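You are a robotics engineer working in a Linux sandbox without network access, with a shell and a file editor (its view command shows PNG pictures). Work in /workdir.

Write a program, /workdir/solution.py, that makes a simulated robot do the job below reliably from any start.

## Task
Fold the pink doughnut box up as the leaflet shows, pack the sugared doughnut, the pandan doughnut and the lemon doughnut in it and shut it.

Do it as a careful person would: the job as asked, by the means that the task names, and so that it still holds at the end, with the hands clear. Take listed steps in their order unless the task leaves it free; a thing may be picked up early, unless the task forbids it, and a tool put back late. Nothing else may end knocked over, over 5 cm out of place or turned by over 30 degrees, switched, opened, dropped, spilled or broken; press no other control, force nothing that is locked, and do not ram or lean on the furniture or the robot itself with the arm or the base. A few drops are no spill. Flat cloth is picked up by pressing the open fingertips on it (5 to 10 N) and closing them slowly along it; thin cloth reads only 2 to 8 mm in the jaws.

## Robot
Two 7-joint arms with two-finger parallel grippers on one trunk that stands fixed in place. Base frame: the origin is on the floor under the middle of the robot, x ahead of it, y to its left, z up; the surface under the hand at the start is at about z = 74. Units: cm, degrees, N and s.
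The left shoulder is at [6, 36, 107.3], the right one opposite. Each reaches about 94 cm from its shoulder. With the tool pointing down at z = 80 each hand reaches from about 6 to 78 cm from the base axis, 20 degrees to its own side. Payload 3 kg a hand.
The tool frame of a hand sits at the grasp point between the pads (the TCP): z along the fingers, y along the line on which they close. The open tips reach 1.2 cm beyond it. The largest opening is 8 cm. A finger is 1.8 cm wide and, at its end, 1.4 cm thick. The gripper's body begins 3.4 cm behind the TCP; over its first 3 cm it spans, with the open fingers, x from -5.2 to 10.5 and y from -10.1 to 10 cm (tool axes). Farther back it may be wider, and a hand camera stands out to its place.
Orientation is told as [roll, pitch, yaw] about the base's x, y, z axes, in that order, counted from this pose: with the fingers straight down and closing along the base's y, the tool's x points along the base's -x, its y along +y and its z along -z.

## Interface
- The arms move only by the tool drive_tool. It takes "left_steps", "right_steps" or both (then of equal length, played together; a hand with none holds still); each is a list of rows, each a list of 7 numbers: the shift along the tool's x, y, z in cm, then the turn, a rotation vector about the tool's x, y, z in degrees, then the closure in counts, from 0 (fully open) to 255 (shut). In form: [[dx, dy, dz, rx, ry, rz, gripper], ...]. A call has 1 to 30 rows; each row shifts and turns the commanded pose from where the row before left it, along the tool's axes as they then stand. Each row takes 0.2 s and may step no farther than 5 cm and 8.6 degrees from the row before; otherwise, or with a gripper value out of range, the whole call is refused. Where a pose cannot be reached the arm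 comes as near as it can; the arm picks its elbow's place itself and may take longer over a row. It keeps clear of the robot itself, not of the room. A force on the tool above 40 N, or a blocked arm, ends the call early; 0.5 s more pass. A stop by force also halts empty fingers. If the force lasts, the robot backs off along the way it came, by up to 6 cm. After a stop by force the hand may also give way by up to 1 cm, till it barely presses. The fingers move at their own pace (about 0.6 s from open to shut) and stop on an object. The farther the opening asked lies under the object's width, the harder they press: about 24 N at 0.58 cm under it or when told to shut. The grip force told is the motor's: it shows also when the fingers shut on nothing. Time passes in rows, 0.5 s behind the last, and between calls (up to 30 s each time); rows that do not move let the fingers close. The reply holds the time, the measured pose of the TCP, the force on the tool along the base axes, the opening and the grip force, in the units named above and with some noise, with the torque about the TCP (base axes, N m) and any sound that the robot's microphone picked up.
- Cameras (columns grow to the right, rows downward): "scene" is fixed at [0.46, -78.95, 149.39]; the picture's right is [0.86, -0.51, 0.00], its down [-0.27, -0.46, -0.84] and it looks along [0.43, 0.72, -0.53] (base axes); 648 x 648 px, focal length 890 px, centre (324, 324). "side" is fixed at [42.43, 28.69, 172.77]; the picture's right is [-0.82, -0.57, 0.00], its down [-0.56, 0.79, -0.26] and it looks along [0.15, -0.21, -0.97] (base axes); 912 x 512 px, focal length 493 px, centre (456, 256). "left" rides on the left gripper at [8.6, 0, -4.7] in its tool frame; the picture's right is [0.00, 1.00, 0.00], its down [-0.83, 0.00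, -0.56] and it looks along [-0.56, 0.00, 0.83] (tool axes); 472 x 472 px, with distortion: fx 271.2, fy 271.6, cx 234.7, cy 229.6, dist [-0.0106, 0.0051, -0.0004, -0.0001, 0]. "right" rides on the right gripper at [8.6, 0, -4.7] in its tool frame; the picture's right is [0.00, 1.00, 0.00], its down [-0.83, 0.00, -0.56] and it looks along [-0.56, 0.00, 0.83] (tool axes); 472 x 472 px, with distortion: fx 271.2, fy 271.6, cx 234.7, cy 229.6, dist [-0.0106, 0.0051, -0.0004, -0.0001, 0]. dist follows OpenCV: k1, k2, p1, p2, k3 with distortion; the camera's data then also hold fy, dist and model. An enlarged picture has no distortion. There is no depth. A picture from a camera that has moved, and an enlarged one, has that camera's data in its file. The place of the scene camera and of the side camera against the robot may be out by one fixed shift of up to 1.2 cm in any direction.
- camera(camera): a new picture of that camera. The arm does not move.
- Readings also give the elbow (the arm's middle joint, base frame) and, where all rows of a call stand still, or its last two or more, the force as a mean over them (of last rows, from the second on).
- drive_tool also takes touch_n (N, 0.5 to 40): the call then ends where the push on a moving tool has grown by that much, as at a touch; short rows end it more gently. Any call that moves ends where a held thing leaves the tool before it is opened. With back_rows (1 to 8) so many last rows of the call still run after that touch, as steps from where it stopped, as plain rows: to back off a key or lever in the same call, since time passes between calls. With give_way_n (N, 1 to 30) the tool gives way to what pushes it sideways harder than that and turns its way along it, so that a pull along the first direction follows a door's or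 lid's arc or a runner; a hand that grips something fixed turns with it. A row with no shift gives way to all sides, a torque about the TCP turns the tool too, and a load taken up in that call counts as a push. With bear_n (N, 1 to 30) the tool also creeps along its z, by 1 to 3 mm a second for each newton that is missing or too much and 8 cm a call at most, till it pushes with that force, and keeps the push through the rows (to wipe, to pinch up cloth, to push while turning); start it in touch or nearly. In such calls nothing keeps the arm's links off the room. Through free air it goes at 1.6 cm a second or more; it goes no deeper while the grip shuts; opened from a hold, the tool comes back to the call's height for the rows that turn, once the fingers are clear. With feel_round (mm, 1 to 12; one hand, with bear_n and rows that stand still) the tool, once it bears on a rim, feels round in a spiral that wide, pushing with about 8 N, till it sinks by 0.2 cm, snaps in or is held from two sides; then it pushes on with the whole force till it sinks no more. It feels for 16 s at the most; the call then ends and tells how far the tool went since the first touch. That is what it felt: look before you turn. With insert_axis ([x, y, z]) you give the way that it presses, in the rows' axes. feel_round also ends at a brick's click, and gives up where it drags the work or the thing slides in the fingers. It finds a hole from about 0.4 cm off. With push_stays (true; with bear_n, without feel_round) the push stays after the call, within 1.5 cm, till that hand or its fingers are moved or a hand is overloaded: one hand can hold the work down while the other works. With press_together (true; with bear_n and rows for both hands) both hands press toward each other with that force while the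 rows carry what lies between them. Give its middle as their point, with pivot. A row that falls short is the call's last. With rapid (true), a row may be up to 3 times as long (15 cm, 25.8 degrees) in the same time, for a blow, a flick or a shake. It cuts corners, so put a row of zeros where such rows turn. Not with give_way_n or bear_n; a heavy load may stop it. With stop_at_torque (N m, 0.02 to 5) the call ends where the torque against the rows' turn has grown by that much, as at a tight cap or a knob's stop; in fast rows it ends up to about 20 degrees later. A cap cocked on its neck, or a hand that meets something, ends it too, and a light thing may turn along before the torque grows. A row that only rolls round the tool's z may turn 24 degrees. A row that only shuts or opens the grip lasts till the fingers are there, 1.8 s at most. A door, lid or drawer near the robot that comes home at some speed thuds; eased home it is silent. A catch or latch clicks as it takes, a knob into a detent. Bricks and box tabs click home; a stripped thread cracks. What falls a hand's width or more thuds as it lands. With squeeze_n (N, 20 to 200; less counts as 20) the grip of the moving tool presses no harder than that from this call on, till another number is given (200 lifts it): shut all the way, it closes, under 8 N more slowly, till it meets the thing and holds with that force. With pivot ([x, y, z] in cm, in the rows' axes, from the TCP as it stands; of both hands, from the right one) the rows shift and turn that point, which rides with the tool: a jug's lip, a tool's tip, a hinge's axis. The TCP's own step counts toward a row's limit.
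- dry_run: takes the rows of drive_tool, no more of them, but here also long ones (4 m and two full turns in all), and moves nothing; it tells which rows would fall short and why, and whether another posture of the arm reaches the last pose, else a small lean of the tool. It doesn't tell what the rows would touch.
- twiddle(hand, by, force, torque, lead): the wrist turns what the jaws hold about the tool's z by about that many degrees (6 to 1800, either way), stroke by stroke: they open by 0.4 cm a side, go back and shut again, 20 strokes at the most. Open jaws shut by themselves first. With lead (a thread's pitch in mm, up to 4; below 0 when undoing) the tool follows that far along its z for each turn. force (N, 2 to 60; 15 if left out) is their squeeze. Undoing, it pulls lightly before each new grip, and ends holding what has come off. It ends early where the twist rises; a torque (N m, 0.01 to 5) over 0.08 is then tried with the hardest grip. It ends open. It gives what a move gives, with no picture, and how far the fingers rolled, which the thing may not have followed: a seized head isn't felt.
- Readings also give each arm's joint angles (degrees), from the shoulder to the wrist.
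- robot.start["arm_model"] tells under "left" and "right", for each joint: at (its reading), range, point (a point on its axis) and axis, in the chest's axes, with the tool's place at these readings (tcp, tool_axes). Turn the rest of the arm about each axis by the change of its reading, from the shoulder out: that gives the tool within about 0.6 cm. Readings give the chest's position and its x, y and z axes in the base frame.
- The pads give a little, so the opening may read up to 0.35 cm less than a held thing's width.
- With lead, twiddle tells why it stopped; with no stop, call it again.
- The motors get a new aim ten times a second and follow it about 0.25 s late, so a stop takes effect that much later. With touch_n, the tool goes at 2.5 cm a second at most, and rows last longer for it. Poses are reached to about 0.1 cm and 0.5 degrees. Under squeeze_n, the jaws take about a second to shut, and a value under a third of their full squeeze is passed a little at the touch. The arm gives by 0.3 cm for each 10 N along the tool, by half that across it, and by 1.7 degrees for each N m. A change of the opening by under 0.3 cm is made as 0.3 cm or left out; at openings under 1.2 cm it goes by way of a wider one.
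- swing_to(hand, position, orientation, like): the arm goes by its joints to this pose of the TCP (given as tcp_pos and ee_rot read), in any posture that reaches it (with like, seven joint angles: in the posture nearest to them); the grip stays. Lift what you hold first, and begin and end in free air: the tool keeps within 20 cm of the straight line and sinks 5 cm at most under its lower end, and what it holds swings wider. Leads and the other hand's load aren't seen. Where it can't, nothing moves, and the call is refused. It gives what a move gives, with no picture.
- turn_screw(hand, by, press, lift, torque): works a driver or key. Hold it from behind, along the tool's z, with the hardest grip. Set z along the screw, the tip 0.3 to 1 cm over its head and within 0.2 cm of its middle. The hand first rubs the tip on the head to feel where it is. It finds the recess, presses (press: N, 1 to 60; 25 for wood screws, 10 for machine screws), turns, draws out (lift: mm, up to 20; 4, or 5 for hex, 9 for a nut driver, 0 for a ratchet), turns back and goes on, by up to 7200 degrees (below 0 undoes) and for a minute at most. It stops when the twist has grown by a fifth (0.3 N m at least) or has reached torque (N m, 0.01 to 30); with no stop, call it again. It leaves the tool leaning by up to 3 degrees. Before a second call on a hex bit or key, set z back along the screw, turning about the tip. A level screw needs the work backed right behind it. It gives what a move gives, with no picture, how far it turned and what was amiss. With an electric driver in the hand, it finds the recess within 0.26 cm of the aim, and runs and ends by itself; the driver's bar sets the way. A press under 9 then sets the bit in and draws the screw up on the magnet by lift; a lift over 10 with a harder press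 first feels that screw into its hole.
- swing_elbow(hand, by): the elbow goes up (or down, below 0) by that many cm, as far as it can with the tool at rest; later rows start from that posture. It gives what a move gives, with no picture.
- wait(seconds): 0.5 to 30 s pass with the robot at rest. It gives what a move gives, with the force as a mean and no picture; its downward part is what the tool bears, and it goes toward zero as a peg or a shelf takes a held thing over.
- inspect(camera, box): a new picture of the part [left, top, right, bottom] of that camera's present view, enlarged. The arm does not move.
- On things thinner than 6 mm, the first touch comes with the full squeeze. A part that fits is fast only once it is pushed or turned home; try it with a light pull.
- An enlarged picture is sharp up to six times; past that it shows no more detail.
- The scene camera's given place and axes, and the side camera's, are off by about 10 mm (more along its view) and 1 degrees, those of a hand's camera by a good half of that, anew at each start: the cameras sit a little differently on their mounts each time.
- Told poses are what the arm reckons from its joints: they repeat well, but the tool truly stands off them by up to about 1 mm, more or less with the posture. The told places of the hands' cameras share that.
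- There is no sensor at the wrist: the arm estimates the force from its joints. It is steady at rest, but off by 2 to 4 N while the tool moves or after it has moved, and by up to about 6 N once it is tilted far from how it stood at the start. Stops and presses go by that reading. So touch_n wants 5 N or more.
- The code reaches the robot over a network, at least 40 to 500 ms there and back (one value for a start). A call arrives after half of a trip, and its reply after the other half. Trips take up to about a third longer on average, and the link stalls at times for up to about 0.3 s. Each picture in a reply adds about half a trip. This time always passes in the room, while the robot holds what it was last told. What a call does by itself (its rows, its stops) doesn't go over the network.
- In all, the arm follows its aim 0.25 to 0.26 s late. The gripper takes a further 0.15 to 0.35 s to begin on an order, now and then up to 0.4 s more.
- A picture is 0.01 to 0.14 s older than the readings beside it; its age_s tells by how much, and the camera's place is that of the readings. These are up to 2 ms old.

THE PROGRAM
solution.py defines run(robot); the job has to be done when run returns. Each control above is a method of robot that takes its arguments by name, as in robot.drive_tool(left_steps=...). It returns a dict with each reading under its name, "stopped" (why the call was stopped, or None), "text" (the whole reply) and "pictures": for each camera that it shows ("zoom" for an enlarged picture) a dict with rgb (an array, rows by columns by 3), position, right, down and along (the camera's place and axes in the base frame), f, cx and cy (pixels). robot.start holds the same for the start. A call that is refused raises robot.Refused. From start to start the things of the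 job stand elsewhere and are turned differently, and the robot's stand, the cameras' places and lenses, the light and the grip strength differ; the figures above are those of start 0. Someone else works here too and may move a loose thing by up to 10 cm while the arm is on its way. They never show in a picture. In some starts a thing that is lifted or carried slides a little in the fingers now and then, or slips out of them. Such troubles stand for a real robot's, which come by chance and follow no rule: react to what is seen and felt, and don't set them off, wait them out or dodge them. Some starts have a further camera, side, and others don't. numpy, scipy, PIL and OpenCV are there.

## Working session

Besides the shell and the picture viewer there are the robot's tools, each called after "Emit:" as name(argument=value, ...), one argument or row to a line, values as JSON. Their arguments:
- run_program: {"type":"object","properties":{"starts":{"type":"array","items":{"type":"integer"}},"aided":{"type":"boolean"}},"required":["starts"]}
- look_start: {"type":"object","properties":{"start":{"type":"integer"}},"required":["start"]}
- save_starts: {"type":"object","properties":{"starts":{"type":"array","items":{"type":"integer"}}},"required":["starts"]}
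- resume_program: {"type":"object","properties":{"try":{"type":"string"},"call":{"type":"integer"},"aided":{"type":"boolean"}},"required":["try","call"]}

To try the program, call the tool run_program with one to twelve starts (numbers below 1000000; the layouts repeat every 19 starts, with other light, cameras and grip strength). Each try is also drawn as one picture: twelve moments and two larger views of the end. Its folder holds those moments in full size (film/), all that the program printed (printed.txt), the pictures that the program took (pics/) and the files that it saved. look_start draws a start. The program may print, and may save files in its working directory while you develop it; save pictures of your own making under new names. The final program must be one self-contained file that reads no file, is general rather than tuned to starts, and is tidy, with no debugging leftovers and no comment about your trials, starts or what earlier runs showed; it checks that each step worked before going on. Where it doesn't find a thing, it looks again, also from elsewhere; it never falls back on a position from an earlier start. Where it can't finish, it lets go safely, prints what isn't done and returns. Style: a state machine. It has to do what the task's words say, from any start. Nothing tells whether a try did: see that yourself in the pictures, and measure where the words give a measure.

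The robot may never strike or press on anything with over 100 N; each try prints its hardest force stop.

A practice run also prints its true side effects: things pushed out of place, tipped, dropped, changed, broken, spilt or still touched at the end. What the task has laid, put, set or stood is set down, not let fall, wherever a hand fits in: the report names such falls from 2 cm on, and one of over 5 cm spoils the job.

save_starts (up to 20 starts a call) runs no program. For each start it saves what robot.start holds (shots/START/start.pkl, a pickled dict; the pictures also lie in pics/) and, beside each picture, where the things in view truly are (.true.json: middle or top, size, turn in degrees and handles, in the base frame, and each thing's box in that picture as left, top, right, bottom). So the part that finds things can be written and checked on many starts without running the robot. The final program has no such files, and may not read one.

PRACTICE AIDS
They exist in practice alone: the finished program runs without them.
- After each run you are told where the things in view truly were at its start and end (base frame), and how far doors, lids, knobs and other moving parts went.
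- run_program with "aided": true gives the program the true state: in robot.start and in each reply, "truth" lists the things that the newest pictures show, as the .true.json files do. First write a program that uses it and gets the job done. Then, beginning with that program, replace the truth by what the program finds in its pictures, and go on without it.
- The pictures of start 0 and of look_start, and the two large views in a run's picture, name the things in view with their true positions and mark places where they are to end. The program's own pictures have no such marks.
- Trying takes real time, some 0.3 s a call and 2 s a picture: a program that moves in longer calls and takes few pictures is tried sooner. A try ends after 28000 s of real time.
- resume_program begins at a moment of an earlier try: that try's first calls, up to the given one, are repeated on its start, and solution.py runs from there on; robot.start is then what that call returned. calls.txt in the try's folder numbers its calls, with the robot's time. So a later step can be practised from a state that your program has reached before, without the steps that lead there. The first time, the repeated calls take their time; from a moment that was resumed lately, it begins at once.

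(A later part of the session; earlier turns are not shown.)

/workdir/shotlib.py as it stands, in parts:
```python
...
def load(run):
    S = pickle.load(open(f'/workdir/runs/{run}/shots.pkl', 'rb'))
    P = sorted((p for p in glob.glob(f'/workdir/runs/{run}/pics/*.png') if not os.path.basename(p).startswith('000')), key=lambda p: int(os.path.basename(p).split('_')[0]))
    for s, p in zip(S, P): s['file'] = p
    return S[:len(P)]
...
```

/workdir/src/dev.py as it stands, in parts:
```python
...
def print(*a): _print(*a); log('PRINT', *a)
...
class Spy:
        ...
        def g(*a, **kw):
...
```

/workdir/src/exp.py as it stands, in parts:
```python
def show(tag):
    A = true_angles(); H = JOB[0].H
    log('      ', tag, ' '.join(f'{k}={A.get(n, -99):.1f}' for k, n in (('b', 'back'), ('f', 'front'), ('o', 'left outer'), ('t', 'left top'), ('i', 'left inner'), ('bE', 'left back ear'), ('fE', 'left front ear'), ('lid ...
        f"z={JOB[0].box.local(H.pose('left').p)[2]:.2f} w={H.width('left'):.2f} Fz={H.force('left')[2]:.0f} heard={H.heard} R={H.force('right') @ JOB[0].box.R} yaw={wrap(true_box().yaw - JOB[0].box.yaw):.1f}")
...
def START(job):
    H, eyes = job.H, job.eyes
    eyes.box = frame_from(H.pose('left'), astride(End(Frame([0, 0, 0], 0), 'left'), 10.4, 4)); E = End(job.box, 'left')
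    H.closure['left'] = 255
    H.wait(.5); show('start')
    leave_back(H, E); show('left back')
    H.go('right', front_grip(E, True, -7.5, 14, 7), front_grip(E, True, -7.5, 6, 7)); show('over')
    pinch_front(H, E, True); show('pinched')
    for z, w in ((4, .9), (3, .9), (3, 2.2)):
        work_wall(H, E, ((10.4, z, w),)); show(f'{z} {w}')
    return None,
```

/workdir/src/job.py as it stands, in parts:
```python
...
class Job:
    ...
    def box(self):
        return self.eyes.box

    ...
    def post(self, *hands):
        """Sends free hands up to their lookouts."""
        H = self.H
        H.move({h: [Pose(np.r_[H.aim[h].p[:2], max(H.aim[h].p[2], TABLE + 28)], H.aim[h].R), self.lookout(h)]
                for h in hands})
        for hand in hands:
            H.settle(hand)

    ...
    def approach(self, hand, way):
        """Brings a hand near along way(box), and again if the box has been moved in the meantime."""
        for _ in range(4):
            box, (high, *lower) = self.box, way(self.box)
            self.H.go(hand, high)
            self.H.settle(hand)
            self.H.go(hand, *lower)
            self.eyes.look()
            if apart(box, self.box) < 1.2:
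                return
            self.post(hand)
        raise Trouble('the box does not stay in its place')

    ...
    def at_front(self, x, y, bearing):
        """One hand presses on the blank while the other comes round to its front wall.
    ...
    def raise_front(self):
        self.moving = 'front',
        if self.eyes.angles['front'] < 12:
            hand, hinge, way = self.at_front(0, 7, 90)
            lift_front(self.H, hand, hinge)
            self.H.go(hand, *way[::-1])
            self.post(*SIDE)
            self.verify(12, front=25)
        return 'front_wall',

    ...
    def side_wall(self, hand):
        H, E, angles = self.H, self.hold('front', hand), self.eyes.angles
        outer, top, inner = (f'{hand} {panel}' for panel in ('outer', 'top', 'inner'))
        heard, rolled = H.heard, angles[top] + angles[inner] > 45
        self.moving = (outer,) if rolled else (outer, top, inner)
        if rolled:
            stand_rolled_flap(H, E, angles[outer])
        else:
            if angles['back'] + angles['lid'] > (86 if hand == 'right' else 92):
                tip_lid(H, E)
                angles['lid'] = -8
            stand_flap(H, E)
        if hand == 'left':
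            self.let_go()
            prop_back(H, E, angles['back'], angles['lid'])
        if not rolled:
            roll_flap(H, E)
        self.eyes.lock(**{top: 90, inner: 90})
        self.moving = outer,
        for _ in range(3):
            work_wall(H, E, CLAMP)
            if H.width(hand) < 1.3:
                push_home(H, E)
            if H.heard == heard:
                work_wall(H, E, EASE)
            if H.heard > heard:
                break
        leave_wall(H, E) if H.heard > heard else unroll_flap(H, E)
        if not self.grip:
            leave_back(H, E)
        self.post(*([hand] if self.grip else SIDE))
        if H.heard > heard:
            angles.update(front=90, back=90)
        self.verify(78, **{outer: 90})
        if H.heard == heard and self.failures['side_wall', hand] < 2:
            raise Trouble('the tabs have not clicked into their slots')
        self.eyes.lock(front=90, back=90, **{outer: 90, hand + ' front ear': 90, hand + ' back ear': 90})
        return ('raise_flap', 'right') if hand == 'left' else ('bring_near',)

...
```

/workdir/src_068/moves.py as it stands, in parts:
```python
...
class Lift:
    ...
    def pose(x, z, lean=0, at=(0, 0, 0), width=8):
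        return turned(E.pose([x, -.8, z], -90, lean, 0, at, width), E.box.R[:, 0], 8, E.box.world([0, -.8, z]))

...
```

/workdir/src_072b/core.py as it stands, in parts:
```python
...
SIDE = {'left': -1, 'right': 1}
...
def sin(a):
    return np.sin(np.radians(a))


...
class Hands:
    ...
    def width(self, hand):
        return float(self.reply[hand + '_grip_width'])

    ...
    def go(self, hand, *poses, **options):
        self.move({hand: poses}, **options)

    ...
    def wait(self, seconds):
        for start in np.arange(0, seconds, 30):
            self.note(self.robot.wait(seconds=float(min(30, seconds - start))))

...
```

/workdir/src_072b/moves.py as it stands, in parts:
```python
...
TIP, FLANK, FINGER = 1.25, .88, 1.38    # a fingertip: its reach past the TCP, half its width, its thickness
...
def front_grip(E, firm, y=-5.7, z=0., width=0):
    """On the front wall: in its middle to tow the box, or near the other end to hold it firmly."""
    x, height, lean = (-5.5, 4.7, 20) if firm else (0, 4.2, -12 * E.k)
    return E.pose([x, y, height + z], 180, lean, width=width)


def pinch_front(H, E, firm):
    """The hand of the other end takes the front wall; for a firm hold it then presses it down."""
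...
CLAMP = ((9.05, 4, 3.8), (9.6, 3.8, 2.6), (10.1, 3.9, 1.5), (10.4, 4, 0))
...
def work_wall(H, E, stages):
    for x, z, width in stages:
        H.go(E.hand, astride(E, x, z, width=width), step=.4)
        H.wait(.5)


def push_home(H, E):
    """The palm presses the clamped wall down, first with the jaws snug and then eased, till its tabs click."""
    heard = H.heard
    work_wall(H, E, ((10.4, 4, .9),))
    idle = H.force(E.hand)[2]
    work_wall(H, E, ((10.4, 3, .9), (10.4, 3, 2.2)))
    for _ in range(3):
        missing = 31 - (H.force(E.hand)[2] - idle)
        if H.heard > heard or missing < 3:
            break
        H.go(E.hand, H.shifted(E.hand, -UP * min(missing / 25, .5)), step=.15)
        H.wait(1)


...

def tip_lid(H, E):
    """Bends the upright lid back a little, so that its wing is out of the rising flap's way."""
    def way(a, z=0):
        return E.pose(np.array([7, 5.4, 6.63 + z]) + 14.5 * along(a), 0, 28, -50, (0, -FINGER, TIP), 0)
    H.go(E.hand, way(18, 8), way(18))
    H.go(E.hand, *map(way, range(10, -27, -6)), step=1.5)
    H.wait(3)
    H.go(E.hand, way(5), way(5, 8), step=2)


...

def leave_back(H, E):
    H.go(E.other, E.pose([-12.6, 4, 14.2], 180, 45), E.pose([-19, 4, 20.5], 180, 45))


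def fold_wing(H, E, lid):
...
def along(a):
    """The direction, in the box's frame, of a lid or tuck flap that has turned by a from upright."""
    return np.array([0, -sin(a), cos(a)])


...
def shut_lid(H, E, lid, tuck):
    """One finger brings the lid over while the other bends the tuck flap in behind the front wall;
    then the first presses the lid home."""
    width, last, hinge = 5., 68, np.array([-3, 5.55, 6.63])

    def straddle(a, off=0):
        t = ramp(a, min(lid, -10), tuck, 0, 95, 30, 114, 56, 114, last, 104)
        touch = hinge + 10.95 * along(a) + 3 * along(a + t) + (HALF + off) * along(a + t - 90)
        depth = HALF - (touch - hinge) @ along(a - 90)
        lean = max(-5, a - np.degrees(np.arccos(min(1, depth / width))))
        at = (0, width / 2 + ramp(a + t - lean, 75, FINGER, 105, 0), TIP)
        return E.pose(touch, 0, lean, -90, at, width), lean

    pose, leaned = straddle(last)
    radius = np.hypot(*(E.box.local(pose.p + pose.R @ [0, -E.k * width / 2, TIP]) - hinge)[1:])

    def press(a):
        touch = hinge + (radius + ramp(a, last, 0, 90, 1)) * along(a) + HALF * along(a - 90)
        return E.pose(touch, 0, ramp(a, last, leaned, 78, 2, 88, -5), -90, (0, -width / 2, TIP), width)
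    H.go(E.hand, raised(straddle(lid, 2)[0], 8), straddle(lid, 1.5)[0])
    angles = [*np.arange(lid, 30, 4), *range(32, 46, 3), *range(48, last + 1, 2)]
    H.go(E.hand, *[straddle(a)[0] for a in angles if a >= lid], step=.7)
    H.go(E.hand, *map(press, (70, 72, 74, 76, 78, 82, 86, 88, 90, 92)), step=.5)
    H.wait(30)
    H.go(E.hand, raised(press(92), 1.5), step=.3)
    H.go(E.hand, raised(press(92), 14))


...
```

```bash
cd /workdir && ./lg 220 | sed -E 's/J\([^)]*\)//'
```

```text
1 START t687  box(-0.0,0.2,0.2)y-1 back=91 front=84 LbackE=90 LfrontE=90 Linner=106 Louter=90 Ltop=70 Lwing=-2 RbackE=74 RfrontE=91 Rwing=4
       start b=91.2 f=83.8 o=90.0 t=69.6 i=106.2 bE=89.6 fE=89.9 lid=-99.0 z=4.16 w=1.15 Fz=4 heard=0 R=[1.68 2.01 1.8 ] yaw=-0.5
2 START/leave_back t690 R(19.0,3.9,20.4)F(-0,2,1)w8.0 box(0.1,0.5,0.2)y0 Linner=111 lid=9 Rwing=1
       left back b=91.2 f=83.8 o=90.0 t=69.2 i=110.8 bE=89.6 fE=89.6 lid=8.6 z=4.15 w=0.89 Fz=2 heard=0 R=[-0.02  1.9   1.  ] yaw=0.5
3 START t692 R(6.1,-6.2,19.2)F(2,2,0)w7.0 box(-0.5,0.8,0.3)y1t1 lid=12
   ! 3 stopped in row 6 (right hand): the force on the tool passed its limit at 40 N (the readings are from after the stop); the commanded pose is now the measured one
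```

```bash
cd /workdir && sed -i "s/H.go('right', front_grip(E, True, -7.5, 14, 7)/H.go('right', E.pose([-17, -9, 20], 180, 35), front_grip(E, True, -9.5, 10, 7)/" src/exp.py && ./build.sh core.py eyes.py moves.py job.py dev.py exp.py
```

```text
(no output)
```

Emit:
resume_program(
  try="073_start129",
  call=236,
  aided=true,
)

```text
start 129: the program ran to its end; ended at 707 s after 11 calls; force stops 0; side effects: donut box front is still touched; picture: runs/076_start129/film.png
truly, at the start (base frame, cm): pink doughnut box middle [48.1, 13.5, 74.1], turned -71.0 degrees; sugared doughnut middle [54.5, -24.4, 76.3], turned -102.0 degrees; pink doughnut box inside top [48.5, 13.7, 74.3], turned -71.0 degrees; pandan doughnut middle [63.1, -26.2, 76.3], turned -102.0 degrees; lemon doughnut middle [71.7, -28.0, 76.3], turned -102.0 degrees; pink doughnut box back wall middle [56.5, 16.5, 74.1], turned to -0.0 degrees (shut 90.0, open 0.0); pink doughnut box lid middle [64.8, 19.3, 74.1], turned to -0.0 degrees (shut 90.0, open 0.0); pink doughnut box right back ear middle [60.7, 4.1, 74.1], turned to 0.0 degrees (shut 90.0, open 0.0); pink doughnut box left back ear middle [52.1, 28.7, 74.1], turned to 0.0 degrees (shut 90.0, open 0.0); pink doughnut box right lid wing middle [68.8, 7.9, 74.1], turned to 0.0 degrees (shut 90.0, open 0.0); pink doughnut box left lid wing middle [60.8, 30.8, 74.1], turned to 0.0 degrees (shut 90.0, open 0.0); pink doughnut box tuck flap middle [72.7, 22.1, 74.1], turned to -0.0 degrees (shut 90.0, open 0.0); pink doughnut box right outer wall middle [52.7, 0.2, 74.1], turned to -0.0 degrees (shut 90.0, open 0.0); pink doughnut box left outer wall middle [43.5, 26.8, 74.1], turned to -0.0 degrees (shut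 90.0, open 0.0); pink doughnut box front wall middle [39.7, 10.6, 74.1], turned to 0.0 degrees (shut 90.0, open 0.0); pink doughnut box right wall top middle [53.9, -3.2, 74.1], turned to 0.0 degrees (shut 90.0, open 0.0)
truly, at the end (base frame, cm): pink doughnut box middle [50.0, 20.0, 74.1], turned -91.0 degrees; sugared doughnut middle [54.5, -24.4, 76.3], turned -102.0 degrees; pink doughnut box inside top [50.4, 20.0, 74.3], turned -91.0 degrees; pandan doughnut middle [63.1, -26.2, 76.3], turned -102.0 degrees; lemon doughnut middle [71.7, -28.0, 76.3], turned -102.0 degrees; pink doughnut box left inner wall middle [50.1, 30.2, 77.6], turned to 101.5 degrees (shut 90.0, open 0.0); pink doughnut box left outer wall middle [50.1, 30.9, 77.4], turned to 89.7 degrees (shut 90.0, open 0.0); pink doughnut box left front ear middle [46.9, 30.6, 77.3], turned to 89.6 degrees (shut 90.0, open 0.0); pink doughnut box left wall top middle [50.1, 30.5, 80.7], turned to 77.8 degrees (shut 90.0, open 0.0); pink doughnut box front wall middle [44.3, 20.1, 77.4], turned to 89.5 degrees (shut 90.0, open 0.0); pink doughnut box right front ear middle [46.7, 9.6, 77.3], turned to 90.6 degrees (shut 90.0, open 0.0); pink doughnut box left lid wing middle [54.8, 32.1, 86.1], turned to -1.4 degrees (shut 90.0, open 0.0); pink doughnut box right outer wall middle [49.8, 5.9, 74.2], turned to 0.1 degrees (shut 90.0, open 0.0); pink doughnut box back wall middle [55.5, 20.0, 77.4], turned to 91.0 degrees (shut 90.0, open 0.0); pink doughnut box lid middle [54.6, 20.0, 86.1], turned to 8.7 degrees (shut 90.0, open 0.0); pink doughnut box right lid wing middle [54.4, 7.9, 86.1], turned to 1.2 degrees (shut 90.0, open 0.0)
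truly, parts that move: pink doughnut box back wall turns from 90 (shut) to 0 (open) degrees: -0 at the start, -0 to 91.2 on the way, 91 at the end; pink doughnut box lid turns from 90 (shut) to 0 (open) degrees: -0 at the start, -0 to 8.7 on the way, 8.7 at the end; pink doughnut box right back ear turns from 90 (shut) to 0 (open) degrees: 0 at the start, 0 to 74 on the way, 73.9 at the end; pink doughnut box left back ear turns from 90 (shut) to 0 (open) degrees: 0 at the start, 0 to 89.6 on the way, 89.5 at the end; pink doughnut box right lid wing turns from 90 (shut) to 0 (open) degrees: 0 at the start, 0 to 3.6 on the way, 1.2 at the end; pink doughnut box left lid wing turns from 90 (shut) to 0 (open) degrees: 0 at the start, -2 to 0 on the way, -1.4 at the end; pink doughnut box tuck flap turns from 90 (shut) to 0 (open) degrees: -0 at the start, -0 to -0 on the way, -0 at the end; pink doughnut box right outer wall turns from 90 (shut) to 0 (open) degrees: -0 at the start, -0 to 0.1 on the way, 0.1 at the end
The box is folded, packed and shut.
```

```bash
cd /workdir && ./lg 220 | sed -E 's/J\([^)]*\)//'
```

```text
1 START t687  box(-0.0,0.2,0.2)y-1 back=91 front=84 LbackE=90 LfrontE=90 Linner=106 Louter=90 Ltop=70 Lwing=-2 RbackE=74 RfrontE=91 Rwing=4
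       start b=91.2 f=83.8 o=90.0 t=69.6 i=106.2 bE=89.6 fE=89.9 lid=-99.0 z=4.16 w=1.15 Fz=4 heard=0 R=[1.68 2.01 1.8 ] yaw=-0.5
2 START/leave_back t690 R(19.0,3.9,20.4)F(-0,2,1)w8.0 box(0.1,0.5,0.2)y0 Linner=111 lid=9 Rwing=1
       left back b=91.2 f=83.8 o=90.0 t=69.2 i=110.8 bE=89.6 fE=89.6 lid=8.6 z=4.15 w=0.89 Fz=2 heard=0 R=[-0.02  1.9   1.  ] yaw=0.5
3 START t692 R(5.4,-7.5,10.7)F(0,1,0)w7.0 box(-0.0,0.5,0.2)y0 
       over b=91.1 f=83.8 o=90.0 t=69.5 i=110.6 bE=89.6 fE=89.6 lid=8.6 z=4.15 w=0.89 Fz=3 heard=0 R=[0.19 1.   0.1 ] yaw=0.5
4 START/pinch_front t696 R(5.4,-5.6,5.1)F(-1,4,0)w0.3 box(0.1,0.2,0.2)y-1 front=89
5 START/pinch_front t697 R(5.4,-5.6,5.1)F(-2,4,5)w0.3 box(0.1,0.2,0.1)y-1 
       pinched b=91.1 f=88.9 o=90.0 t=70.1 i=110.0 bE=89.6 fE=89.6 lid=8.6 z=4.13 w=0.89 Fz=4 heard=0 R=[-2.23  4.18  4.7 ] yaw=-0.5
6 START/work_wall t699 L(-10.5,-0.8,3.9)F(1,-2,-2)w0.9 box(0.1,0.1,0.2)y-1 Linner=103 Ltop=77
7 START/work_wall t700  box(0.1,0.1,0.2)y-1 
       4 0.9 b=91.0 f=89.5 o=89.8 t=77.4 i=102.9 bE=89.5 fE=89.5 lid=8.6 z=3.88 w=0.93 Fz=-2 heard=0 R=[0.27 3.2  7.5 ] yaw=-0.5
8 START/work_wall t702 L(-10.5,-0.8,3.8)F(-1,-9,22)w0.9 box(0.1,0.1,0.1)y-1 
9 START/work_wall t703  box(0.1,0.1,0.1)y-1 
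       3 0.9 b=91.0 f=89.2 o=90.1 t=77.7 i=102.6 bE=89.6 fE=89.6 lid=8.6 z=3.83 w=0.93 Fz=21 heard=0 R=[-0.83  3.69  6.4 ] yaw=-0.5
10 START/work_wall t705 L(-10.4,-0.8,3.8)F(-0,-1,0)w2.2 box(0.1,0.1,0.1)y-1 
11 START/work_wall t707  box(0.1,0.1,0.1)y-1 
       3 2.2 b=91.0 f=89.5 o=89.7 t=77.8 i=101.5 bE=89.5 fE=89.6 lid=8.6 z=3.84 w=2.22 Fz=0 heard=0 R=[1.47 3.51 6.1 ] yaw=-0.5
PRINT The box is folded, packed and shut.
real seconds 48.18410849571228 cpu 0.595376023
```

```bash
cd /workdir && python3 - <<'EOF'
s=open('src/exp.py').read()
i=s.index("    for z, w in")
s=s[:i]+"""    work_wall(H, E, ((10.4, 4, .9), (10.4, 3.8, 1.6))); show('eased')
    for z in (3.6, 3.4, 3.2, 3, 2.85):
        work_wall(H, E, ((10.4, z, 1.6),)); show(f'{z}')
        if H.heard: break
    H.wait(5); show('wait')
    work_wall(H, E, ((10.4, 4.5, 3),)); show('off')
    return None,
"""
open('src/exp.py','w').write(s)
EOF
./build.sh core.py eyes.py moves.py job.py dev.py exp.py
```

```text
(no output)
```

Emit:
resume_program(
  try="073_start129",
  call=236,
  aided=true,
)

```text
start 129: the program ran to its end; ended at 714 s after 14 calls; force stops 0; side effects: donut box front is still touched; picture: runs/077_start129/film.png
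truly, at the start (base frame, cm): pink doughnut box middle [48.1, 13.5, 74.1], turned -71.0 degrees; sugared doughnut middle [54.5, -24.4, 76.3], turned -102.0 degrees; pink doughnut box inside top [48.5, 13.7, 74.3], turned -71.0 degrees; pandan doughnut middle [63.1, -26.2, 76.3], turned -102.0 degrees; lemon doughnut middle [71.7, -28.0, 76.3], turned -102.0 degrees; pink doughnut box back wall middle [56.5, 16.5, 74.1], turned to -0.0 degrees (shut 90.0, open 0.0); pink doughnut box lid middle [64.8, 19.3, 74.1], turned to -0.0 degrees (shut 90.0, open 0.0); pink doughnut box right back ear middle [60.7, 4.1, 74.1], turned to 0.0 degrees (shut 90.0, open 0.0); pink doughnut box left back ear middle [52.1, 28.7, 74.1], turned to 0.0 degrees (shut 90.0, open 0.0); pink doughnut box right lid wing middle [68.8, 7.9, 74.1], turned to 0.0 degrees (shut 90.0, open 0.0); pink doughnut box left lid wing middle [60.8, 30.8, 74.1], turned to 0.0 degrees (shut 90.0, open 0.0); pink doughnut box tuck flap middle [72.7, 22.1, 74.1], turned to -0.0 degrees (shut 90.0, open 0.0); pink doughnut box right outer wall middle [52.7, 0.2, 74.1], turned to -0.0 degrees (shut 90.0, open 0.0); pink doughnut box left outer wall middle [43.5, 26.8, 74.1], turned to -0.0 degrees (shut 90.0, open 0.0); pink doughnut box front wall middle [39.7, 10.6, 74.1], turned to 0.0 degrees (shut 90.0, open 0.0); pink doughnut box right wall top middle [53.9, -3.2, 74.1], turned to 0.0 degrees (shut 90.0, open 0.0)
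truly, at the end (base frame, cm): pink doughnut box middle [49.9, 20.1, 74.1], turned -91.0 degrees; sugared doughnut middle [54.5, -24.4, 76.3], turned -102.0 degrees; pink doughnut box inside top [50.3, 20.1, 74.3], turned -91.0 degrees; pandan doughnut middle [63.1, -26.2, 76.3], turned -102.0 degrees; lemon doughnut middle [71.7, -28.0, 76.3], turned -102.0 degrees; pink doughnut box left inner wall middle [50.0, 30.2, 77.6], turned to 98.7 degrees (shut 90.0, open 0.0); pink doughnut box left outer wall middle [50.0, 30.9, 77.4], turned to 89.6 degrees (shut 90.0, open 0.0); pink doughnut box left front ear middle [46.9, 30.6, 77.3], turned to 89.5 degrees (shut 90.0, open 0.0); pink doughnut box left wall top middle [50.0, 30.6, 80.7], turned to 80.6 degrees (shut 90.0, open 0.0); pink doughnut box front wall middle [44.2, 20.1, 77.4], turned to 89.5 degrees (shut 90.0, open 0.0); pink doughnut box right front ear middle [46.7, 9.7, 77.3], turned to 90.6 degrees (shut 90.0, open 0.0); pink doughnut box left lid wing middle [54.7, 32.1, 86.1], turned to -1.4 degrees (shut 90.0, open 0.0); pink doughnut box right outer wall middle [49.8, 6.0, 74.2], turned to 0.1 degrees (shut 90.0, open 0.0); pink doughnut box back wall middle [55.5, 20.0, 77.4], turned to 90.9 degrees (shut 90.0, open 0.0); pink doughnut box lid middle [54.5, 20.0, 86.1], turned to 8.7 degrees (shut 90.0, open 0.0); pink doughnut box right lid wing middle [54.4, 7.9, 86.1], turned to 1.2 degrees (shut 90.0, open 0.0)
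truly, parts that move: pink doughnut box back wall turns from 90 (shut) to 0 (open) degrees: -0 at the start, -0 to 91.2 on the way, 90.9 at the end; pink doughnut box lid turns from 90 (shut) to 0 (open) degrees: -0 at the start, -0 to 8.7 on the way, 8.7 at the end; pink doughnut box right back ear turns from 90 (shut) to 0 (open) degrees: 0 at the start, 0 to 74 on the way, 73.9 at the end; pink doughnut box left back ear turns from 90 (shut) to 0 (open) degrees: 0 at the start, 0 to 89.6 on the way, 89.5 at the end; pink doughnut box right lid wing turns from 90 (shut) to 0 (open) degrees: 0 at the start, 0 to 3.6 on the way, 1.2 at the end; pink doughnut box left lid wing turns from 90 (shut) to 0 (open) degrees: 0 at the start, -2 to 0 on the way, -1.4 at the end; pink doughnut box tuck flap turns from 90 (shut) to 0 (open) degrees: -0 at the start, -0 to -0 on the way, -0 at the end; pink doughnut box right outer wall turns from 90 (shut) to 0 (open) degrees: -0 at the start, -0 to 0.1 on the way, 0.1 at the end
The box is folded, packed and shut.
```

```bash
cd /workdir && ./lg 220 | grep -E "^      |!"
```

```text
       start b=91.2 f=83.8 o=90.0 t=69.6 i=106.2 bE=89.6 fE=89.9 lid=-99.0 z=4.16 w=1.15 Fz=4 heard=0 R=[1.68 2.01 1.8 ] yaw=-0.5
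       left back b=91.2 f=83.8 o=90.0 t=69.2 i=110.8 bE=89.6 fE=89.6 lid=8.6 z=4.15 w=0.89 Fz=2 heard=0 R=[-0.02  1.9   1.  ] yaw=0.5
       over b=91.1 f=83.8 o=90.0 t=69.5 i=110.6 bE=89.6 fE=89.6 lid=8.6 z=4.15 w=0.89 Fz=4 heard=0 R=[-0.01  0.9   0.1 ] yaw=0.5
       pinched b=91.1 f=89.0 o=90.0 t=70.0 i=110.1 bE=89.6 fE=89.6 lid=8.6 z=4.13 w=0.89 Fz=3 heard=0 R=[-0.42  2.9   6.5 ] yaw=-0.5
       eased b=91.0 f=89.3 o=89.7 t=77.4 i=101.8 bE=89.5 fE=89.5 lid=8.6 z=3.74 w=1.63 Fz=0 heard=0 R=[0.38 2.8  7.5 ] yaw=-0.5
   ! 10 heard: click, click
       3.6 b=90.9 f=89.4 o=89.7 t=80.6 i=98.7 bE=89.5 fE=89.5 lid=8.6 z=3.70 w=1.63 Fz=4 heard=2 R=[-1.13  4.09  5.8 ] yaw=-0.5
       wait b=90.9 f=89.4 o=89.7 t=80.6 i=98.7 bE=89.5 fE=89.5 lid=8.6 z=3.70 w=1.63 Fz=4 heard=2 R=[0.08 3.   7.4 ] yaw=-0.5
       off b=90.9 f=89.5 o=89.6 t=80.6 i=98.7 bE=89.5 fE=89.5 lid=8.6 z=4.37 w=3.00 Fz=-1 heard=2 R=[0.78 2.51 8.2 ] yaw=-0.5
```

```bash
cd /workdir && for s in 116 126 129; do echo == $s; a=$(grep "raise_front/at_front " runs/073_start$s/log.txt | head -1 | cut -d' ' -f1); ./w 073_start$s $((a)) $((a+18)) 170; done; echo; a=$(grep "raise_front/at_front " runs/073_start114/log.txt | head -1 | cut -d' ' -f1); ./w 073_start114 $((a)) $((a+18)) 170; grep -B1 "limit at" runs/073_start*/log.txt | sed -E 's/J\([^)]*\)//; s/\(the readings.*//' | cut -c1-190
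```

```text
== 116
21 at_front t30 R(14.1,-16.0,11.1)F(1,0,0)w0.0 
22 lift_front t31 R(3.29,-14.34,3.77)F(0,-1,2)w0.0 
23 walk t33 R(3.28,-14.40,1.65)F(0,1,-0)w0.0 
24 walk t35 R(3.32,-14.42,1.24)F(2,-3,7)w0.0 
25 walk t36 R(3.29,-14.39,1.37)F(0,0,-1)w0.0 
26 walk t38 R(3.34,-13.85,1.33)F(0,-2,-0)w0.0 
27 walk t39 R(3.29,-13.51,1.24)F(2,-2,1)w0.0 
28 walk t40 R(3.30,-13.32,1.26)F(2,-2,0)w0.0 
29 walk t41 R(3.28,-13.26,1.25)F(1,-2,-0)w0.0 
30 walk t42 R(3.35,-13.11,1.27)F(2,-4,1)w0.0 
31 walk t43 R(3.34,-13.03,1.26)F(1,-6,-0)w0.0 
32 walk t44 R(3.34,-12.89,1.26)F(1,-1,-1)w0.0 box(-0.1,0.3,0.1)y1 
   ! 32 stopped in row 1 (left hand): the force on the tool passed its limit at 40 N 
33 walk t46 L(0.36,7.13,1.80)F(0,-0,26)w8.0 R(3.11,-12.89,1.28)F(2,-2,-1)w0.0 box(-0.1,0.3,0.1)y1 
34 walk t47 R(3.12,-12.85,1.29)F(1,-5,-1)w0.0 box(-0.1,0.3,0.1)y1 
35 walk t48 R(3.09,-12.83,1.29)F(2,-7,0)w0.0 box(-0.1,0.3,0.1)y1 
36 walk t51 R(2.66,-12.72,1.60)F(5,-8,-1)w0.0 box(-0.1,0.4,0.1)y1 front=5
37 lift_front t53 R(2.80,-12.74,1.84)F(1,-1,-0)w0.0 box(-0.0,1.0,0.1)y1 front=1
   ! 37 stopped in row 5 (left hand): the force on the tool passed its limit at 40 N 
38 lift_front t56 L(0.36,7.38,1.76)F(1,3,26)w8.0 R(3.13,-9.13,5.33)F(0,-2,0)w0.0 box(0.0,0.9,0.1)y1 
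39 lift_front t59 R(3.12,-14.91,2.81)F(1,0,-0)w0.0 box(0.0,0.9,0.1)y1 
== 126
20 at_front t29 R(14.1,-12.4,11.0)F(0,-1,-1)w0.0 
21 lift_front t30 R(3.25,-14.39,3.70)F(-0,0,-4)w0.0 
22 walk t32 R(3.25,-14.38,1.61)F(1,0,-4)w0.0 
23 walk t34 R(3.24,-14.33,1.26)F(1,2,4)w0.0 
24 walk t35 R(3.27,-14.36,1.27)F(-1,1,-2)w0.0 
25 walk t36 R(3.25,-13.85,1.28)F(-1,-2,-2)w0.0 
26 walk t38 R(3.22,-13.46,1.30)F(-2,-1,-2)w0.0 
27 walk t38 R(3.24,-13.38,1.31)F(-2,-1,-3)w0.0 
28 walk t39 R(3.22,-13.15,1.33)F(-1,-2,-2)w0.0 
29 walk t40 R(3.19,-13.04,1.29)F(-0,-1,-2)w0.0 
30 walk t41 R(3.25,-12.96,1.32)F(0,-3,-4)w0.0 
31 walk t42 R(3.25,-12.94,1.29)F(2,-4,-3)w0.0 
32 walk t42 R(3.25,-12.86,1.32)F(1,-7,-4)w0.0 
33 walk t43 R(3.28,-12.77,1.33)F(2,-9,-4)w0.0 box(-0.1,0.3,0.1)y1 
34 walk t46 R(2.80,-12.55,1.61)F(-0,-0,-1)w0.0 box(-0.3,0.7,0.2)y1 
   ! 34 stopped in row 10 (left hand): the force on the tool passed its limit at 40 N 
35 walk t47 L(0.10,7.37,1.74)F(-1,3,20)w8.0 R(2.63,-12.46,1.63)F(-1,-5,-3)w0.0 box(-0.2,0.7,0.1)y1 
36 lift_front t52 R(3.00,-9.27,5.43)F(-2,-3,-3)w0.0 box(-0.3,0.7,0.1)y1 
37 lift_front t55 R(3.07,-15.13,2.80)F(-1,0,-2)w0.0 box(-0.3,0.7,0.1)y1 
38 raise_front t58 R(22.6,-6.0,21.8)F(-1,1,-2)w0.0 box(-0.3,0.7,0.1)y1 
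== 129
21 at_front t35 R(13.8,-16.0,11.0)F(-0,1,0)w0.0 
22 lift_front t36 R(3.01,-14.43,3.71)F(1,-0,0)w0.0 
23 walk t38 R(2.96,-14.43,1.71)F(1,0,1)w0.0 
24 walk t40 R(2.92,-14.39,1.23)F(1,-1,6)w0.0 
25 walk t42 R(2.97,-14.45,1.39)F(-0,-0,0)w0.0 
26 walk t43 R(3.03,-13.93,1.32)F(0,-1,-1)w0.0 
27 walk t45 R(2.96,-13.46,1.23)F(0,-1,-0)w0.0 
28 walk t46 R(2.95,-13.40,1.25)F(0,-1,-0)w0.0 
29 walk t47 R(3.02,-13.24,1.26)F(1,-2,-0)w0.0 
30 walk t48 R(3.01,-13.05,1.26)F(-0,-1,-0)w0.0 
31 walk t49 R(3.00,-12.91,1.22)F(-1,-2,1)w0.0 
32 walk t50 R(3.00,-12.87,1.23)F(-0,-5,1)w0.0 
33 walk t51 R(2.99,-12.85,1.24)F(0,-8,2)w0.0 
34 walk t54 R(2.55,-12.68,1.53)F(2,-8,-2)w0.0 box(-0.1,0.4,0.1)y-0 front=5
35 lift_front t56 R(2.66,-12.57,1.73)F(-2,-1,0)w0.0 box(-0.1,0.7,0.2)y1 front=1
   ! 35 stopped in row 6 (left hand): the force on the tool passed its limit at 40 N 
36 lift_front t59 L(0.33,7.35,1.74)F(-3,-0,26)w8.0 R(3.17,-9.35,5.39)F(-0,-0,-0)w0.0 box(-0.1,0.8,0.1)y1 
37 lift_front t62 R(3.18,-15.00,2.86)F(1,0,-0)w0.0 box(-0.1,0.8,0.1)y1 
38 raise_front t66 R(24.2,-12.0,21.8)F(1,0,-0)w0.0 box(-0.1,0.8,0.1)y1 
39 post t70 L(-21.7,1.2,34.9)F(0,1,-0)w8.0 R(18.1,-12.5,34.9)F(-1,1,-1)w8.0 box(-0.1,0.7,0.2)y1 
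   look [ 0.03 -0.25] -0.3 [0.93] front=0/1 
PRINT raise_front: the panel "front" stands at 0 degrees

22 at_front t37 L(-12.1,-21.4,11.0)F(-4,-2,-0)w0.0 
23 lift_front t39 L(-2.82,-14.32,3.75)F(-3,-1,0)w0.0 
24 walk t41 L(-2.92,-14.43,1.69)F(-2,-1,0)w0.0 
25 walk t43 L(-2.90,-14.38,1.23)F(-2,-2,5)w0.0 
26 walk t45 L(-2.90,-14.36,1.39)F(-2,-1,0)w0.0 
27 walk t46 L(-2.87,-13.90,1.34)F(-3,-1,0)w0.0 
28 walk t48 L(-2.89,-13.48,1.25)F(-3,-1,0)w0.0 
29 walk t49 L(-2.84,-13.37,1.28)F(-2,-0,-0)w0.0 
30 walk t50 L(-2.85,-13.21,1.28)F(-2,-1,1)w0.0 
31 walk t52 L(-2.87,-13.17,1.29)F(-0,-2,-0)w0.0 
32 walk t53 L(-2.85,-13.12,1.27)F(-2,-7,2)w0.0 
33 walk t56 L(-3.44,-12.97,1.59)F(-0,-8,0)w0.0 front=5
34 lift_front t60 L(-3.11,-9.89,5.38)F(-1,-5,1)w0.0 front=58
35 lift_front t63 L(-2.99,-15.00,2.86)F(-2,1,3)w0.0 front=27
36 raise_front t66 L(-22.8,-21.8,22.0)F(-2,-1,-1)w0.0 
37 post t69 L(-7.7,-20.5,34.9)F(-4,-1,-1)w8.0 R(17.3,13.3,34.9)F(-0,1,-2)w8.0 
   look [ 0.08 -0.  ] 0.3 [0.96] front=25/27 
40 approach t73 R(3.8,9.4,21.7)F(-1,-0,-2)w8.0 
runs/073_start116/log.txt-32 raise_front/lift_front/walk t44 R(3.34,-12.89,1.26)F(1,-1,-1)w0.0 box(-0.1,0.3,0.1)y1 
runs/073_start116/log.txt:   ! 32 stopped in row 1 (left hand): the force on the tool passed its limit at 40 N 
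--
runs/073_start116/log.txt-37 raise_front/lift_front t53 R(2.80,-12.74,1.84)F(1,-1,-0)w0.0 box(-0.0,1.0,0.1)y1 front=1
runs/073_start116/log.txt:   ! 37 stopped in row 5 (left hand): the force on the tool passed its limit at 40 N 
--
runs/073_start116/log.txt-60 raise_front/lift_front/walk t93 R(3.28,-14.30,1.24)F(2,0,0)w1.0 box(-0.1,0.1,0.1)y0 
runs/073_start116/log.txt:   ! 60 stopped in row 4 (right hand): the force on the tool passed its limit at 40 N 
--
runs/073_start116/log.txt-308 raise_flap/lift_flap/walk t775 R(26.73,0.22,1.22)F(1,0,-1)w0.0 box(0.0,0.2,0.2)y-0 
runs/073_start116/log.txt:   ! 308 stopped in row 5 (right hand): the force on the tool passed its limit at 40 N 
--
runs/073_start119/log.txt-30 raise_front/lift_front/walk t42 R(3.11,-12.92,1.33)F(1,1,0)w0.0 box(-0.2,0.2,0.2)y-0 
runs/073_start119/log.txt:   ! 30 stopped in row 1 (left hand): the force on the tool passed its limit at 40 N 
--
runs/073_start120/log.txt-31 raise_front/lift_front/walk t42 R(3.20,-13.09,1.24)F(1,-0,3)w0.0 box(-0.3,0.1,0.1)y1 
runs/073_start120/log.txt:   ! 31 stopped in row 1 (left hand): the force on the tool passed its limit at 40 N 
--
runs/073_start123/log.txt-170 raise_flap/lift_flap/walk t517 L(-26.62,-0.33,1.37)F(-2,0,3)w0.6 box(0.1,-0.0,0.2)y0 
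runs/073_start123/log.txt:   ! 170 stopped in row 5 (left hand): the force on the tool passed its limit at 40 N 
--
runs/073_start123/log.txt-236 raise_flap/lift_flap/walk t647 R(25.82,0.08,1.19)F(1,0,3)w1.0 box(0.0,0.0,0.2)y-0 
runs/073_start123/log.txt:   ! 236 stopped in row 1 (right hand): the force on the tool passed its limit at 40 N 
--
runs/073_start126/log.txt-34 raise_front/lift_front/walk t46 R(2.80,-12.55,1.61)F(-0,-0,-1)w0.0 box(-0.3,0.7,0.2)y1 
runs/073_start126/log.txt:   ! 34 stopped in row 10 (left hand): the force on the tool passed its limit at 40 N 
--
runs/073_start129/log.txt-35 raise_front/lift_front t56 R(2.66,-12.57,1.73)F(-2,-1,0)w0.0 box(-0.1,0.7,0.2)y1 front=1
runs/073_start129/log.txt:   ! 35 stopped in row 6 (left hand): the force on the tool passed its limit at 40 N 
```

```bash
cd /workdir && python3 - <<'EOF'
import pickle,glob,numpy as np
for f in sorted(glob.glob('/workdir/runs/073_start*/shots.pkl')):
    S=pickle.load(open(f,'rb')); last={}
    for s in S:
        for n in ('sugared doughnut','lemon doughnut'):
            t=s['known'].get(n)
            if t:
                if n in last and np.hypot(*np.subtract(t['centre'][:2],last[n][0][:2]))>.25: print(f.split('/')[-2],n,last[n],'->',t['centre'],t['call'],s['tag'])
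                last[n]=(t['centre'],t['call'])
EOF
```

```text
073_start116 lemon doughnut ([55.5, -15.3, 76.3], 16) -> [55.8, -15.4, 76.3] 43 raise_front/verify/look
073_start116 sugared doughnut ([48.3, -31.3, 76.3], 80) -> [49.2, -31.4, 76.3] 95 front_wall/verify/look
073_start116 lemon doughnut ([55.8, -15.4, 76.3], 80) -> [58.0, -16.2, 76.3] 95 front_wall/verify/look
```

```bash
cd /workdir && ./w 073_start116 78 112 170
```

```text
78 approach t128 L(-3.7,9.4,21.8)F(0,0,3)w8.0 
79 approach t129 L(-3.8,9.3,5.7)F(1,-0,2)w8.0 
   look [ 0.06 -0.05] -0.5 [0.92] 
81 press t131 L(-3.9,9.3,2.6)F(1,-0,3)w8.0 
82 press t132 L(-3.8,9.3,1.8)F(-3,-5,19)w8.0 
83 press t133 L(-3.8,9.3,1.8)F(-4,-7,24)w8.0 
84 at_front t137 R(14.0,-16.0,11.0)F(1,-1,-1)w0.0 
85 crease_front t141 R(3.0,-14.9,2.7)F(-0,1,2)w0.0 
86 crease_front t148 R(3.2,-2.7,3.9)F(2,-13,6)w0.0 box(0.2,0.9,0.3)y2t1 front=141 LfrontE=-9 RfrontE=-9
87 crease_front t149 R(3.2,-2.7,3.7)F(3,-14,5)w0.0 box(0.2,1.0,0.2)y3 
88 crease_front t180  box(0.2,1.0,0.2)y3 LfrontE=-13 RfrontE=-13
89 crease_front t210  box(0.2,1.0,0.1)y3 
90 crease_front t213 R(3.0,-9.3,5.5)F(1,1,2)w0.0 box(0.2,0.9,0.2)y3 front=85 LfrontE=-1 RfrontE=-1
91 crease_front t214 R(3.0,-9.3,10.5)F(-0,-0,1)w0.0 box(0.2,0.9,0.2)y3 
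92 front_wall t217 R(24.0,-12.0,22.0)F(-1,-0,-1)w0.0 box(0.2,0.9,0.2)y3 
93 post t222 L(-21.3,-2.2,35.0)F(2,-0,2)w8.0 R(20.5,-6.2,35.0)F(1,-0,-0)w8.0 box(0.2,0.8,0.2)y3 
94 settle* t228 R(20.5,-6.2,35.0)F(-2,-1,-1)w8.0 box(0.2,0.8,0.2)y3 
   look [ 0.02 -0.04] -0.4 [0.96] front=83/85 
97 find_doughnuts t231 R(27.4,-4.2,36.0)F(0,-1,0)w7.5 
99 find_doughnuts t235 R(20.0,-8.1,35.0)F(2,1,1)w8.0 
100 tow t236 R(25.2,-8.8,35.0)F(-2,0,1)w8.0 
101 hold t238 L(0.1,-7.5,26.3)F(0,1,2)w7.0 
102 hold t240 L(0.1,-7.5,10.2)F(1,0,2)w7.0 
   look [ 0.14 -0.08] -0.4 [0.92] 
104 hold t243 L(0.0,-5.7,4.2)F(1,-0,2)w0.3 front=90
105 hold t244 L(0.1,-5.7,4.2)F(1,-0,2)w0.3 
   look [ 0.09 -0.  ] -0.6 [0.97] 
107 tow t249 L(-8.9,-7.7,4.2)F(-0,0,2)w0.3 box(-12.4,-3.1,0.2)y37 
108 release t250 L(0.1,-5.7,4.2)F(-0,0,2)w3.6 front=85
109 release t251 L(1.6,-5.7,11.5)F(1,-1,3)w3.6 
110 release t254 L(-14.9,14.9,34.9)F(1,-0,2)w8.0 
111 release* t256 L(-14.9,14.9,34.9)F(1,1,2)w8.0 
   look [-0.15 -0.01] -0.4 [0.93] 
```

View /workdir/runs/073_start116/film.png

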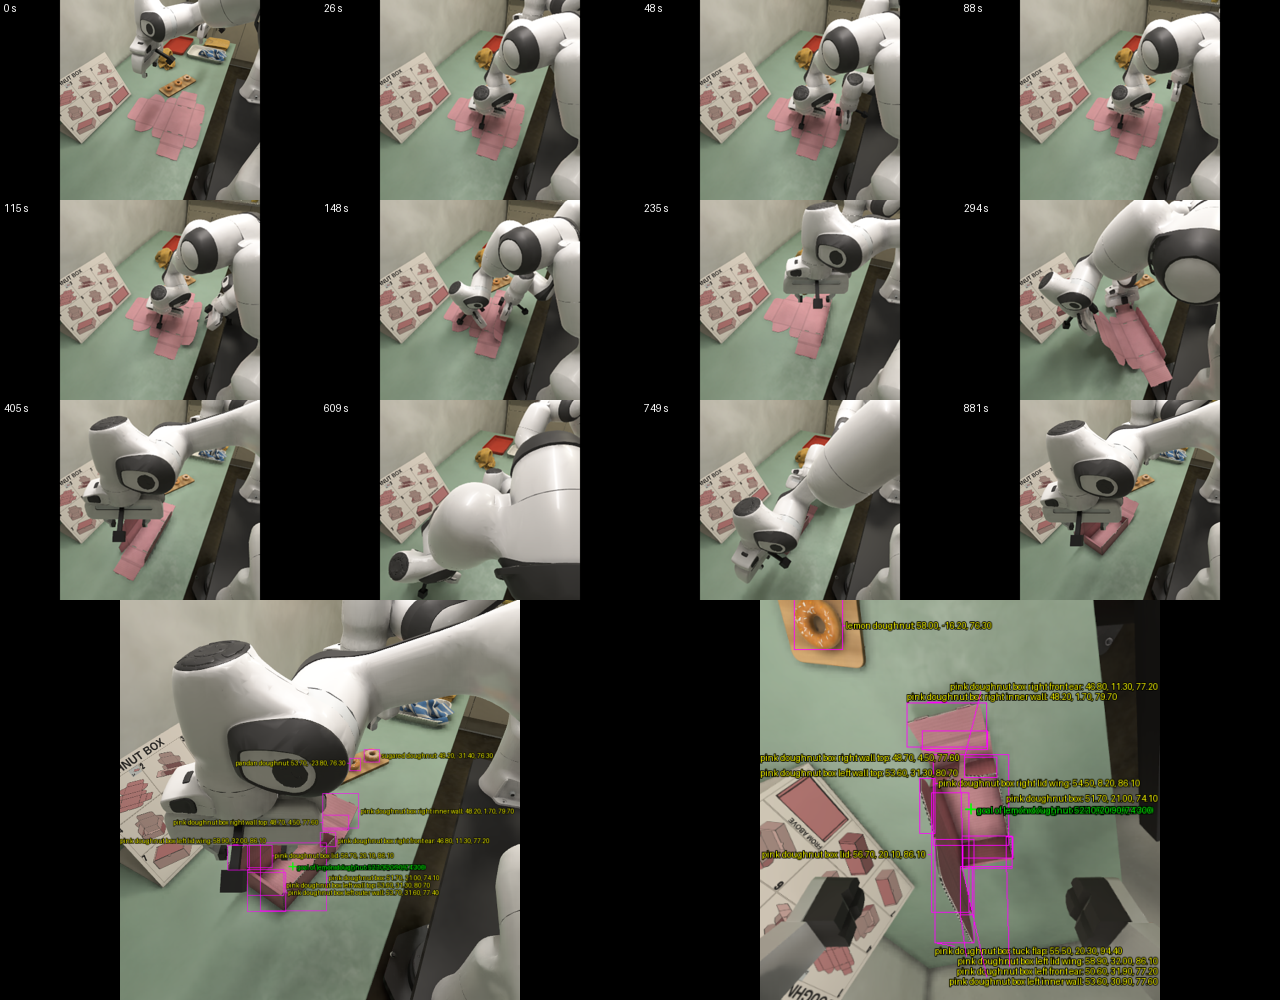

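```bash
cd /workdir && grep -h "tip_lid" runs/073_start*/log.txt | grep -v "^ " | grep " L(" | sed -E 's/J\([^)]*\)//' | cut -c1-150; python3 - <<'EOF'
import pickle,glob,numpy as np
for f in sorted(glob.glob('/workdir/runs/073_start*/shots.pkl')):
    S=pickle.load(open(f,'rb')); out=[]
    for i,s in enumerate(S):
        if s['tag'].startswith(('raise_flap/verify','side_wall/verify')) and 'before' in s:
            nxt=[x for x in S[i+1:] if 'before' in x]
            K=s['known']; g=lambda n:K['pink doughnut box '+n]['now']
            if nxt: b=nxt[0]['before'][0]; out.append(f"{s['tag'][:5]} b{b['back']:.0f}/{g('back wall'):.0f} l{b['lid']:.0f}/{g('lid'):.0f} w{g('left lid wing'):.0f},{g('right lid wing'):.0f}")
    print(f.split('/')[-2],' | '.join(out))
EOF
```

```text
073_start114 raise b90/78 l12/14 w0,0 | side_ b90/90 l11/15 w-1,2 | raise b90/88 l9/14 w-1,1
073_start115 raise b90/76 l11/13 w0,0 | side_ b90/91 l11/14 w-1,2 | raise b90/88 l8/12 w-1,1
073_start116 raise b90/77 l10/12 w0,0 | side_ b90/91 l10/13 w-1,2 | raise b90/88 l8/11 w-1,1
073_start119 raise b72/71 l11/13 w0,0 | side_ b88/90 l13/15 w-1,2 | side_ b90/90 l11/13 w-1,2 | raise b90/88 l8/12 w-1,1
073_start120 raise b90/74 l7/8 w0,0 | side_ b90/91 l8/10 w-0,2 | raise b90/88 l5/9 w-0,0
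073_start123 raise b90/75 l0/0 w0,0 | side_ b90/91 l0/2 w-0,2 | raise b90/88 l-2/1 w-0,1
073_start124 raise b90/81 l8/10 w0,0 | side_ b90/90 l9/11 w-0,2 | raise b90/88 l7/11 w-0,1
073_start125 raise b90/79 l7/8 w0,0 | side_ b90/91 l7/9 w-1,1 | raise b90/88 l4/8 w-1,1
073_start126 raise b90/80 l9/11 w0,0 | side_ b90/91 l9/12 w-0,2 | raise b90/89 l8/11 w-0,1
073_start127 raise b77/77 l10/12 w0,0 | side_ b88/90 l13/15 w-1,2 | side_ b90/90 l10/13 w-1,2 | raise b90/88 l8/12 w-1,1
073_start128 
073_start129 raise b80/80 l9/11 w0,0 | side_ b92/91 l8/10 w-3,2 | side_ b90/90 l9/13 w-1,2
```

```bash
cd /workdir && cp -r src src_073 && python3 - <<'EOF'
def sub(f, a, b):
    s = open(f).read(); assert s.count(a) == 1, (f, a, s.count(a)); open(f, 'w').write(s.replace(a, b))
M, J = 'src/moves.py', 'src/job.py'
sub(M, '''def tip_lid(H, E):
    """Bends the upright lid back a little, so that its wing is out of the rising flap's way."""
    def way(a, z=0):
        return E.pose(np.array([7, 5.4, 6.63 + z]) + 14.5 * along(a), 0, 28, -50, (0, -FINGER, TIP), 0)
    H.go(E.hand, way(18, 8), way(18))
    H.go(E.hand, *map(way, range(10, -27, -6)), step=1.5)
    H.wait(3)
    H.go(E.hand, way(5), way(5, 8), step=2)
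''', '''def tip_lid(H, E, lid):
    """Bends the upright lid back a little, so that its wing is out of the rising flap's way."""
    def way(a, x=0, z=0):
        return E.pose(np.array([8 + x, 5.4, 6.63 + z]) + 14.5 * along(a), 0, 40, 0, (0, -FINGER, TIP), 0)
    H.go(E.hand, way(lid + 12, 9, 6), way(lid + 12, 3, 1), way(lid + 12))
    H.go(E.hand, *map(way, np.linspace(lid + 6, -28, 8)), step=1.5)
    H.wait(3)
    H.go(E.hand, way(8), way(8, 9, 6), step=2)
''')
sub(M, '''def leave_back(H, E):
    H.go(E.other, E.pose([-12.6, 4, 14.2], 180, 45), E.pose([-19, 4, 20.5], 180, 45))
''', '''def leave_back(H, E):
    H.go(E.other, E.pose([-12.6, 4, 14.2], 180, 45), E.pose([-19, 4, 20.5], 180, 45), E.pose([-17, -9, 20], 180, 35),
         front_grip(E, True, -9.5, 10, 7))
''')
sub(M, "((10.4, 3, .9), (10.4, 3, 2.2))", "((10.4, 3.1, .9), (10.4, 3.1, 1.6))")
sub(M, "    width, last, hinge = 5., 68, np.array([-3, 5.55, 6.63])\n", "    lid, last, width, hinge = min(lid, 56), 68, 5., np.array([-3, 5.55, 6.63])\n")
sub(J, '''            if angles['back'] + angles['lid'] > (86 if hand == 'right' else 92):
                tip_lid(H, E)
                angles['lid'] = -8
''', '''            if hand == 'right' and angles['lid'] > -4:
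                tip_lid(H, E, angles['lid'])
                angles['lid'] = -8
''')
sub(J, '''            work_wall(H, E, CLAMP)
            if H.width(hand) < 1.3:
''', '''            work_wall(H, E, CLAMP)
            if not self.grip:
                leave_back(H, E)
                pinch_front(H, E, True)
                self.grip = 'front', E.other
            if H.width(hand) < 1.3:
''')
sub(J, '''        if not self.grip:
            leave_back(H, E)
        self.post(*([hand] if self.grip else SIDE))
''', '''        self.post(hand)
''')
sub(J, '''            hand, hinge, way = self.at_front(0, 7, 90)
''', '''            turn = np.clip(180 + self.box.yaw * SIDE[self.front_hand()] + 90 * (SIDE[self.front_hand()] - 1), 45, 90)
            hand, hinge, way = self.at_front(0, 2.3 + 4.7 * sin(turn), turn)
''')
EOF
grep -n "def at_front" -A16 src/job.py
```

```text
283:    def at_front(self, x, y, bearing):
284-        """One hand presses on the blank while the other comes round to its front wall.
285-        Gives that hand, the wall's hinge and the way that the hand came."""
286-        hand = 'right' if np.hypot(*(self.box.world([0, -20, 0])[:2] - SHOULDER['right'])) < 78 else 'left'
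287-        k = SIDE[hand]
288-        self.approach(OTHER[hand], lambda box: [presser(box, -k * x, y, 90 + k * bearing, z) for z in (20, 4)])
289-        self.H.press(OTHER[hand], presser(self.box, -k * x, y, 90 + k * bearing), 24)
290-        hinge = self.box.child(3 * k, -5.65, -90)
291-        aside = Frame(self.box.world([0, -14, 0]), np.clip(self.box.yaw, -120, -60))
292-        way = [Pose(aside.world(p), hinge.pose([0, 0, 0], 0).R, 0) for p in ([24 * k, 2, 22], [14 * k, -2, 11])]
293-        self.H.go(hand, *way)
294-        return hand, hinge, way
295-
296-    def raise_front(self):
297-        self.moving = 'front',
298-        if self.eyes.angles['front'] < 12:
299-            turn = np.clip(180 + self.box.yaw * SIDE[self.front_hand()] + 90 * (SIDE[self.front_hand()] - 1), 45, 90)
```

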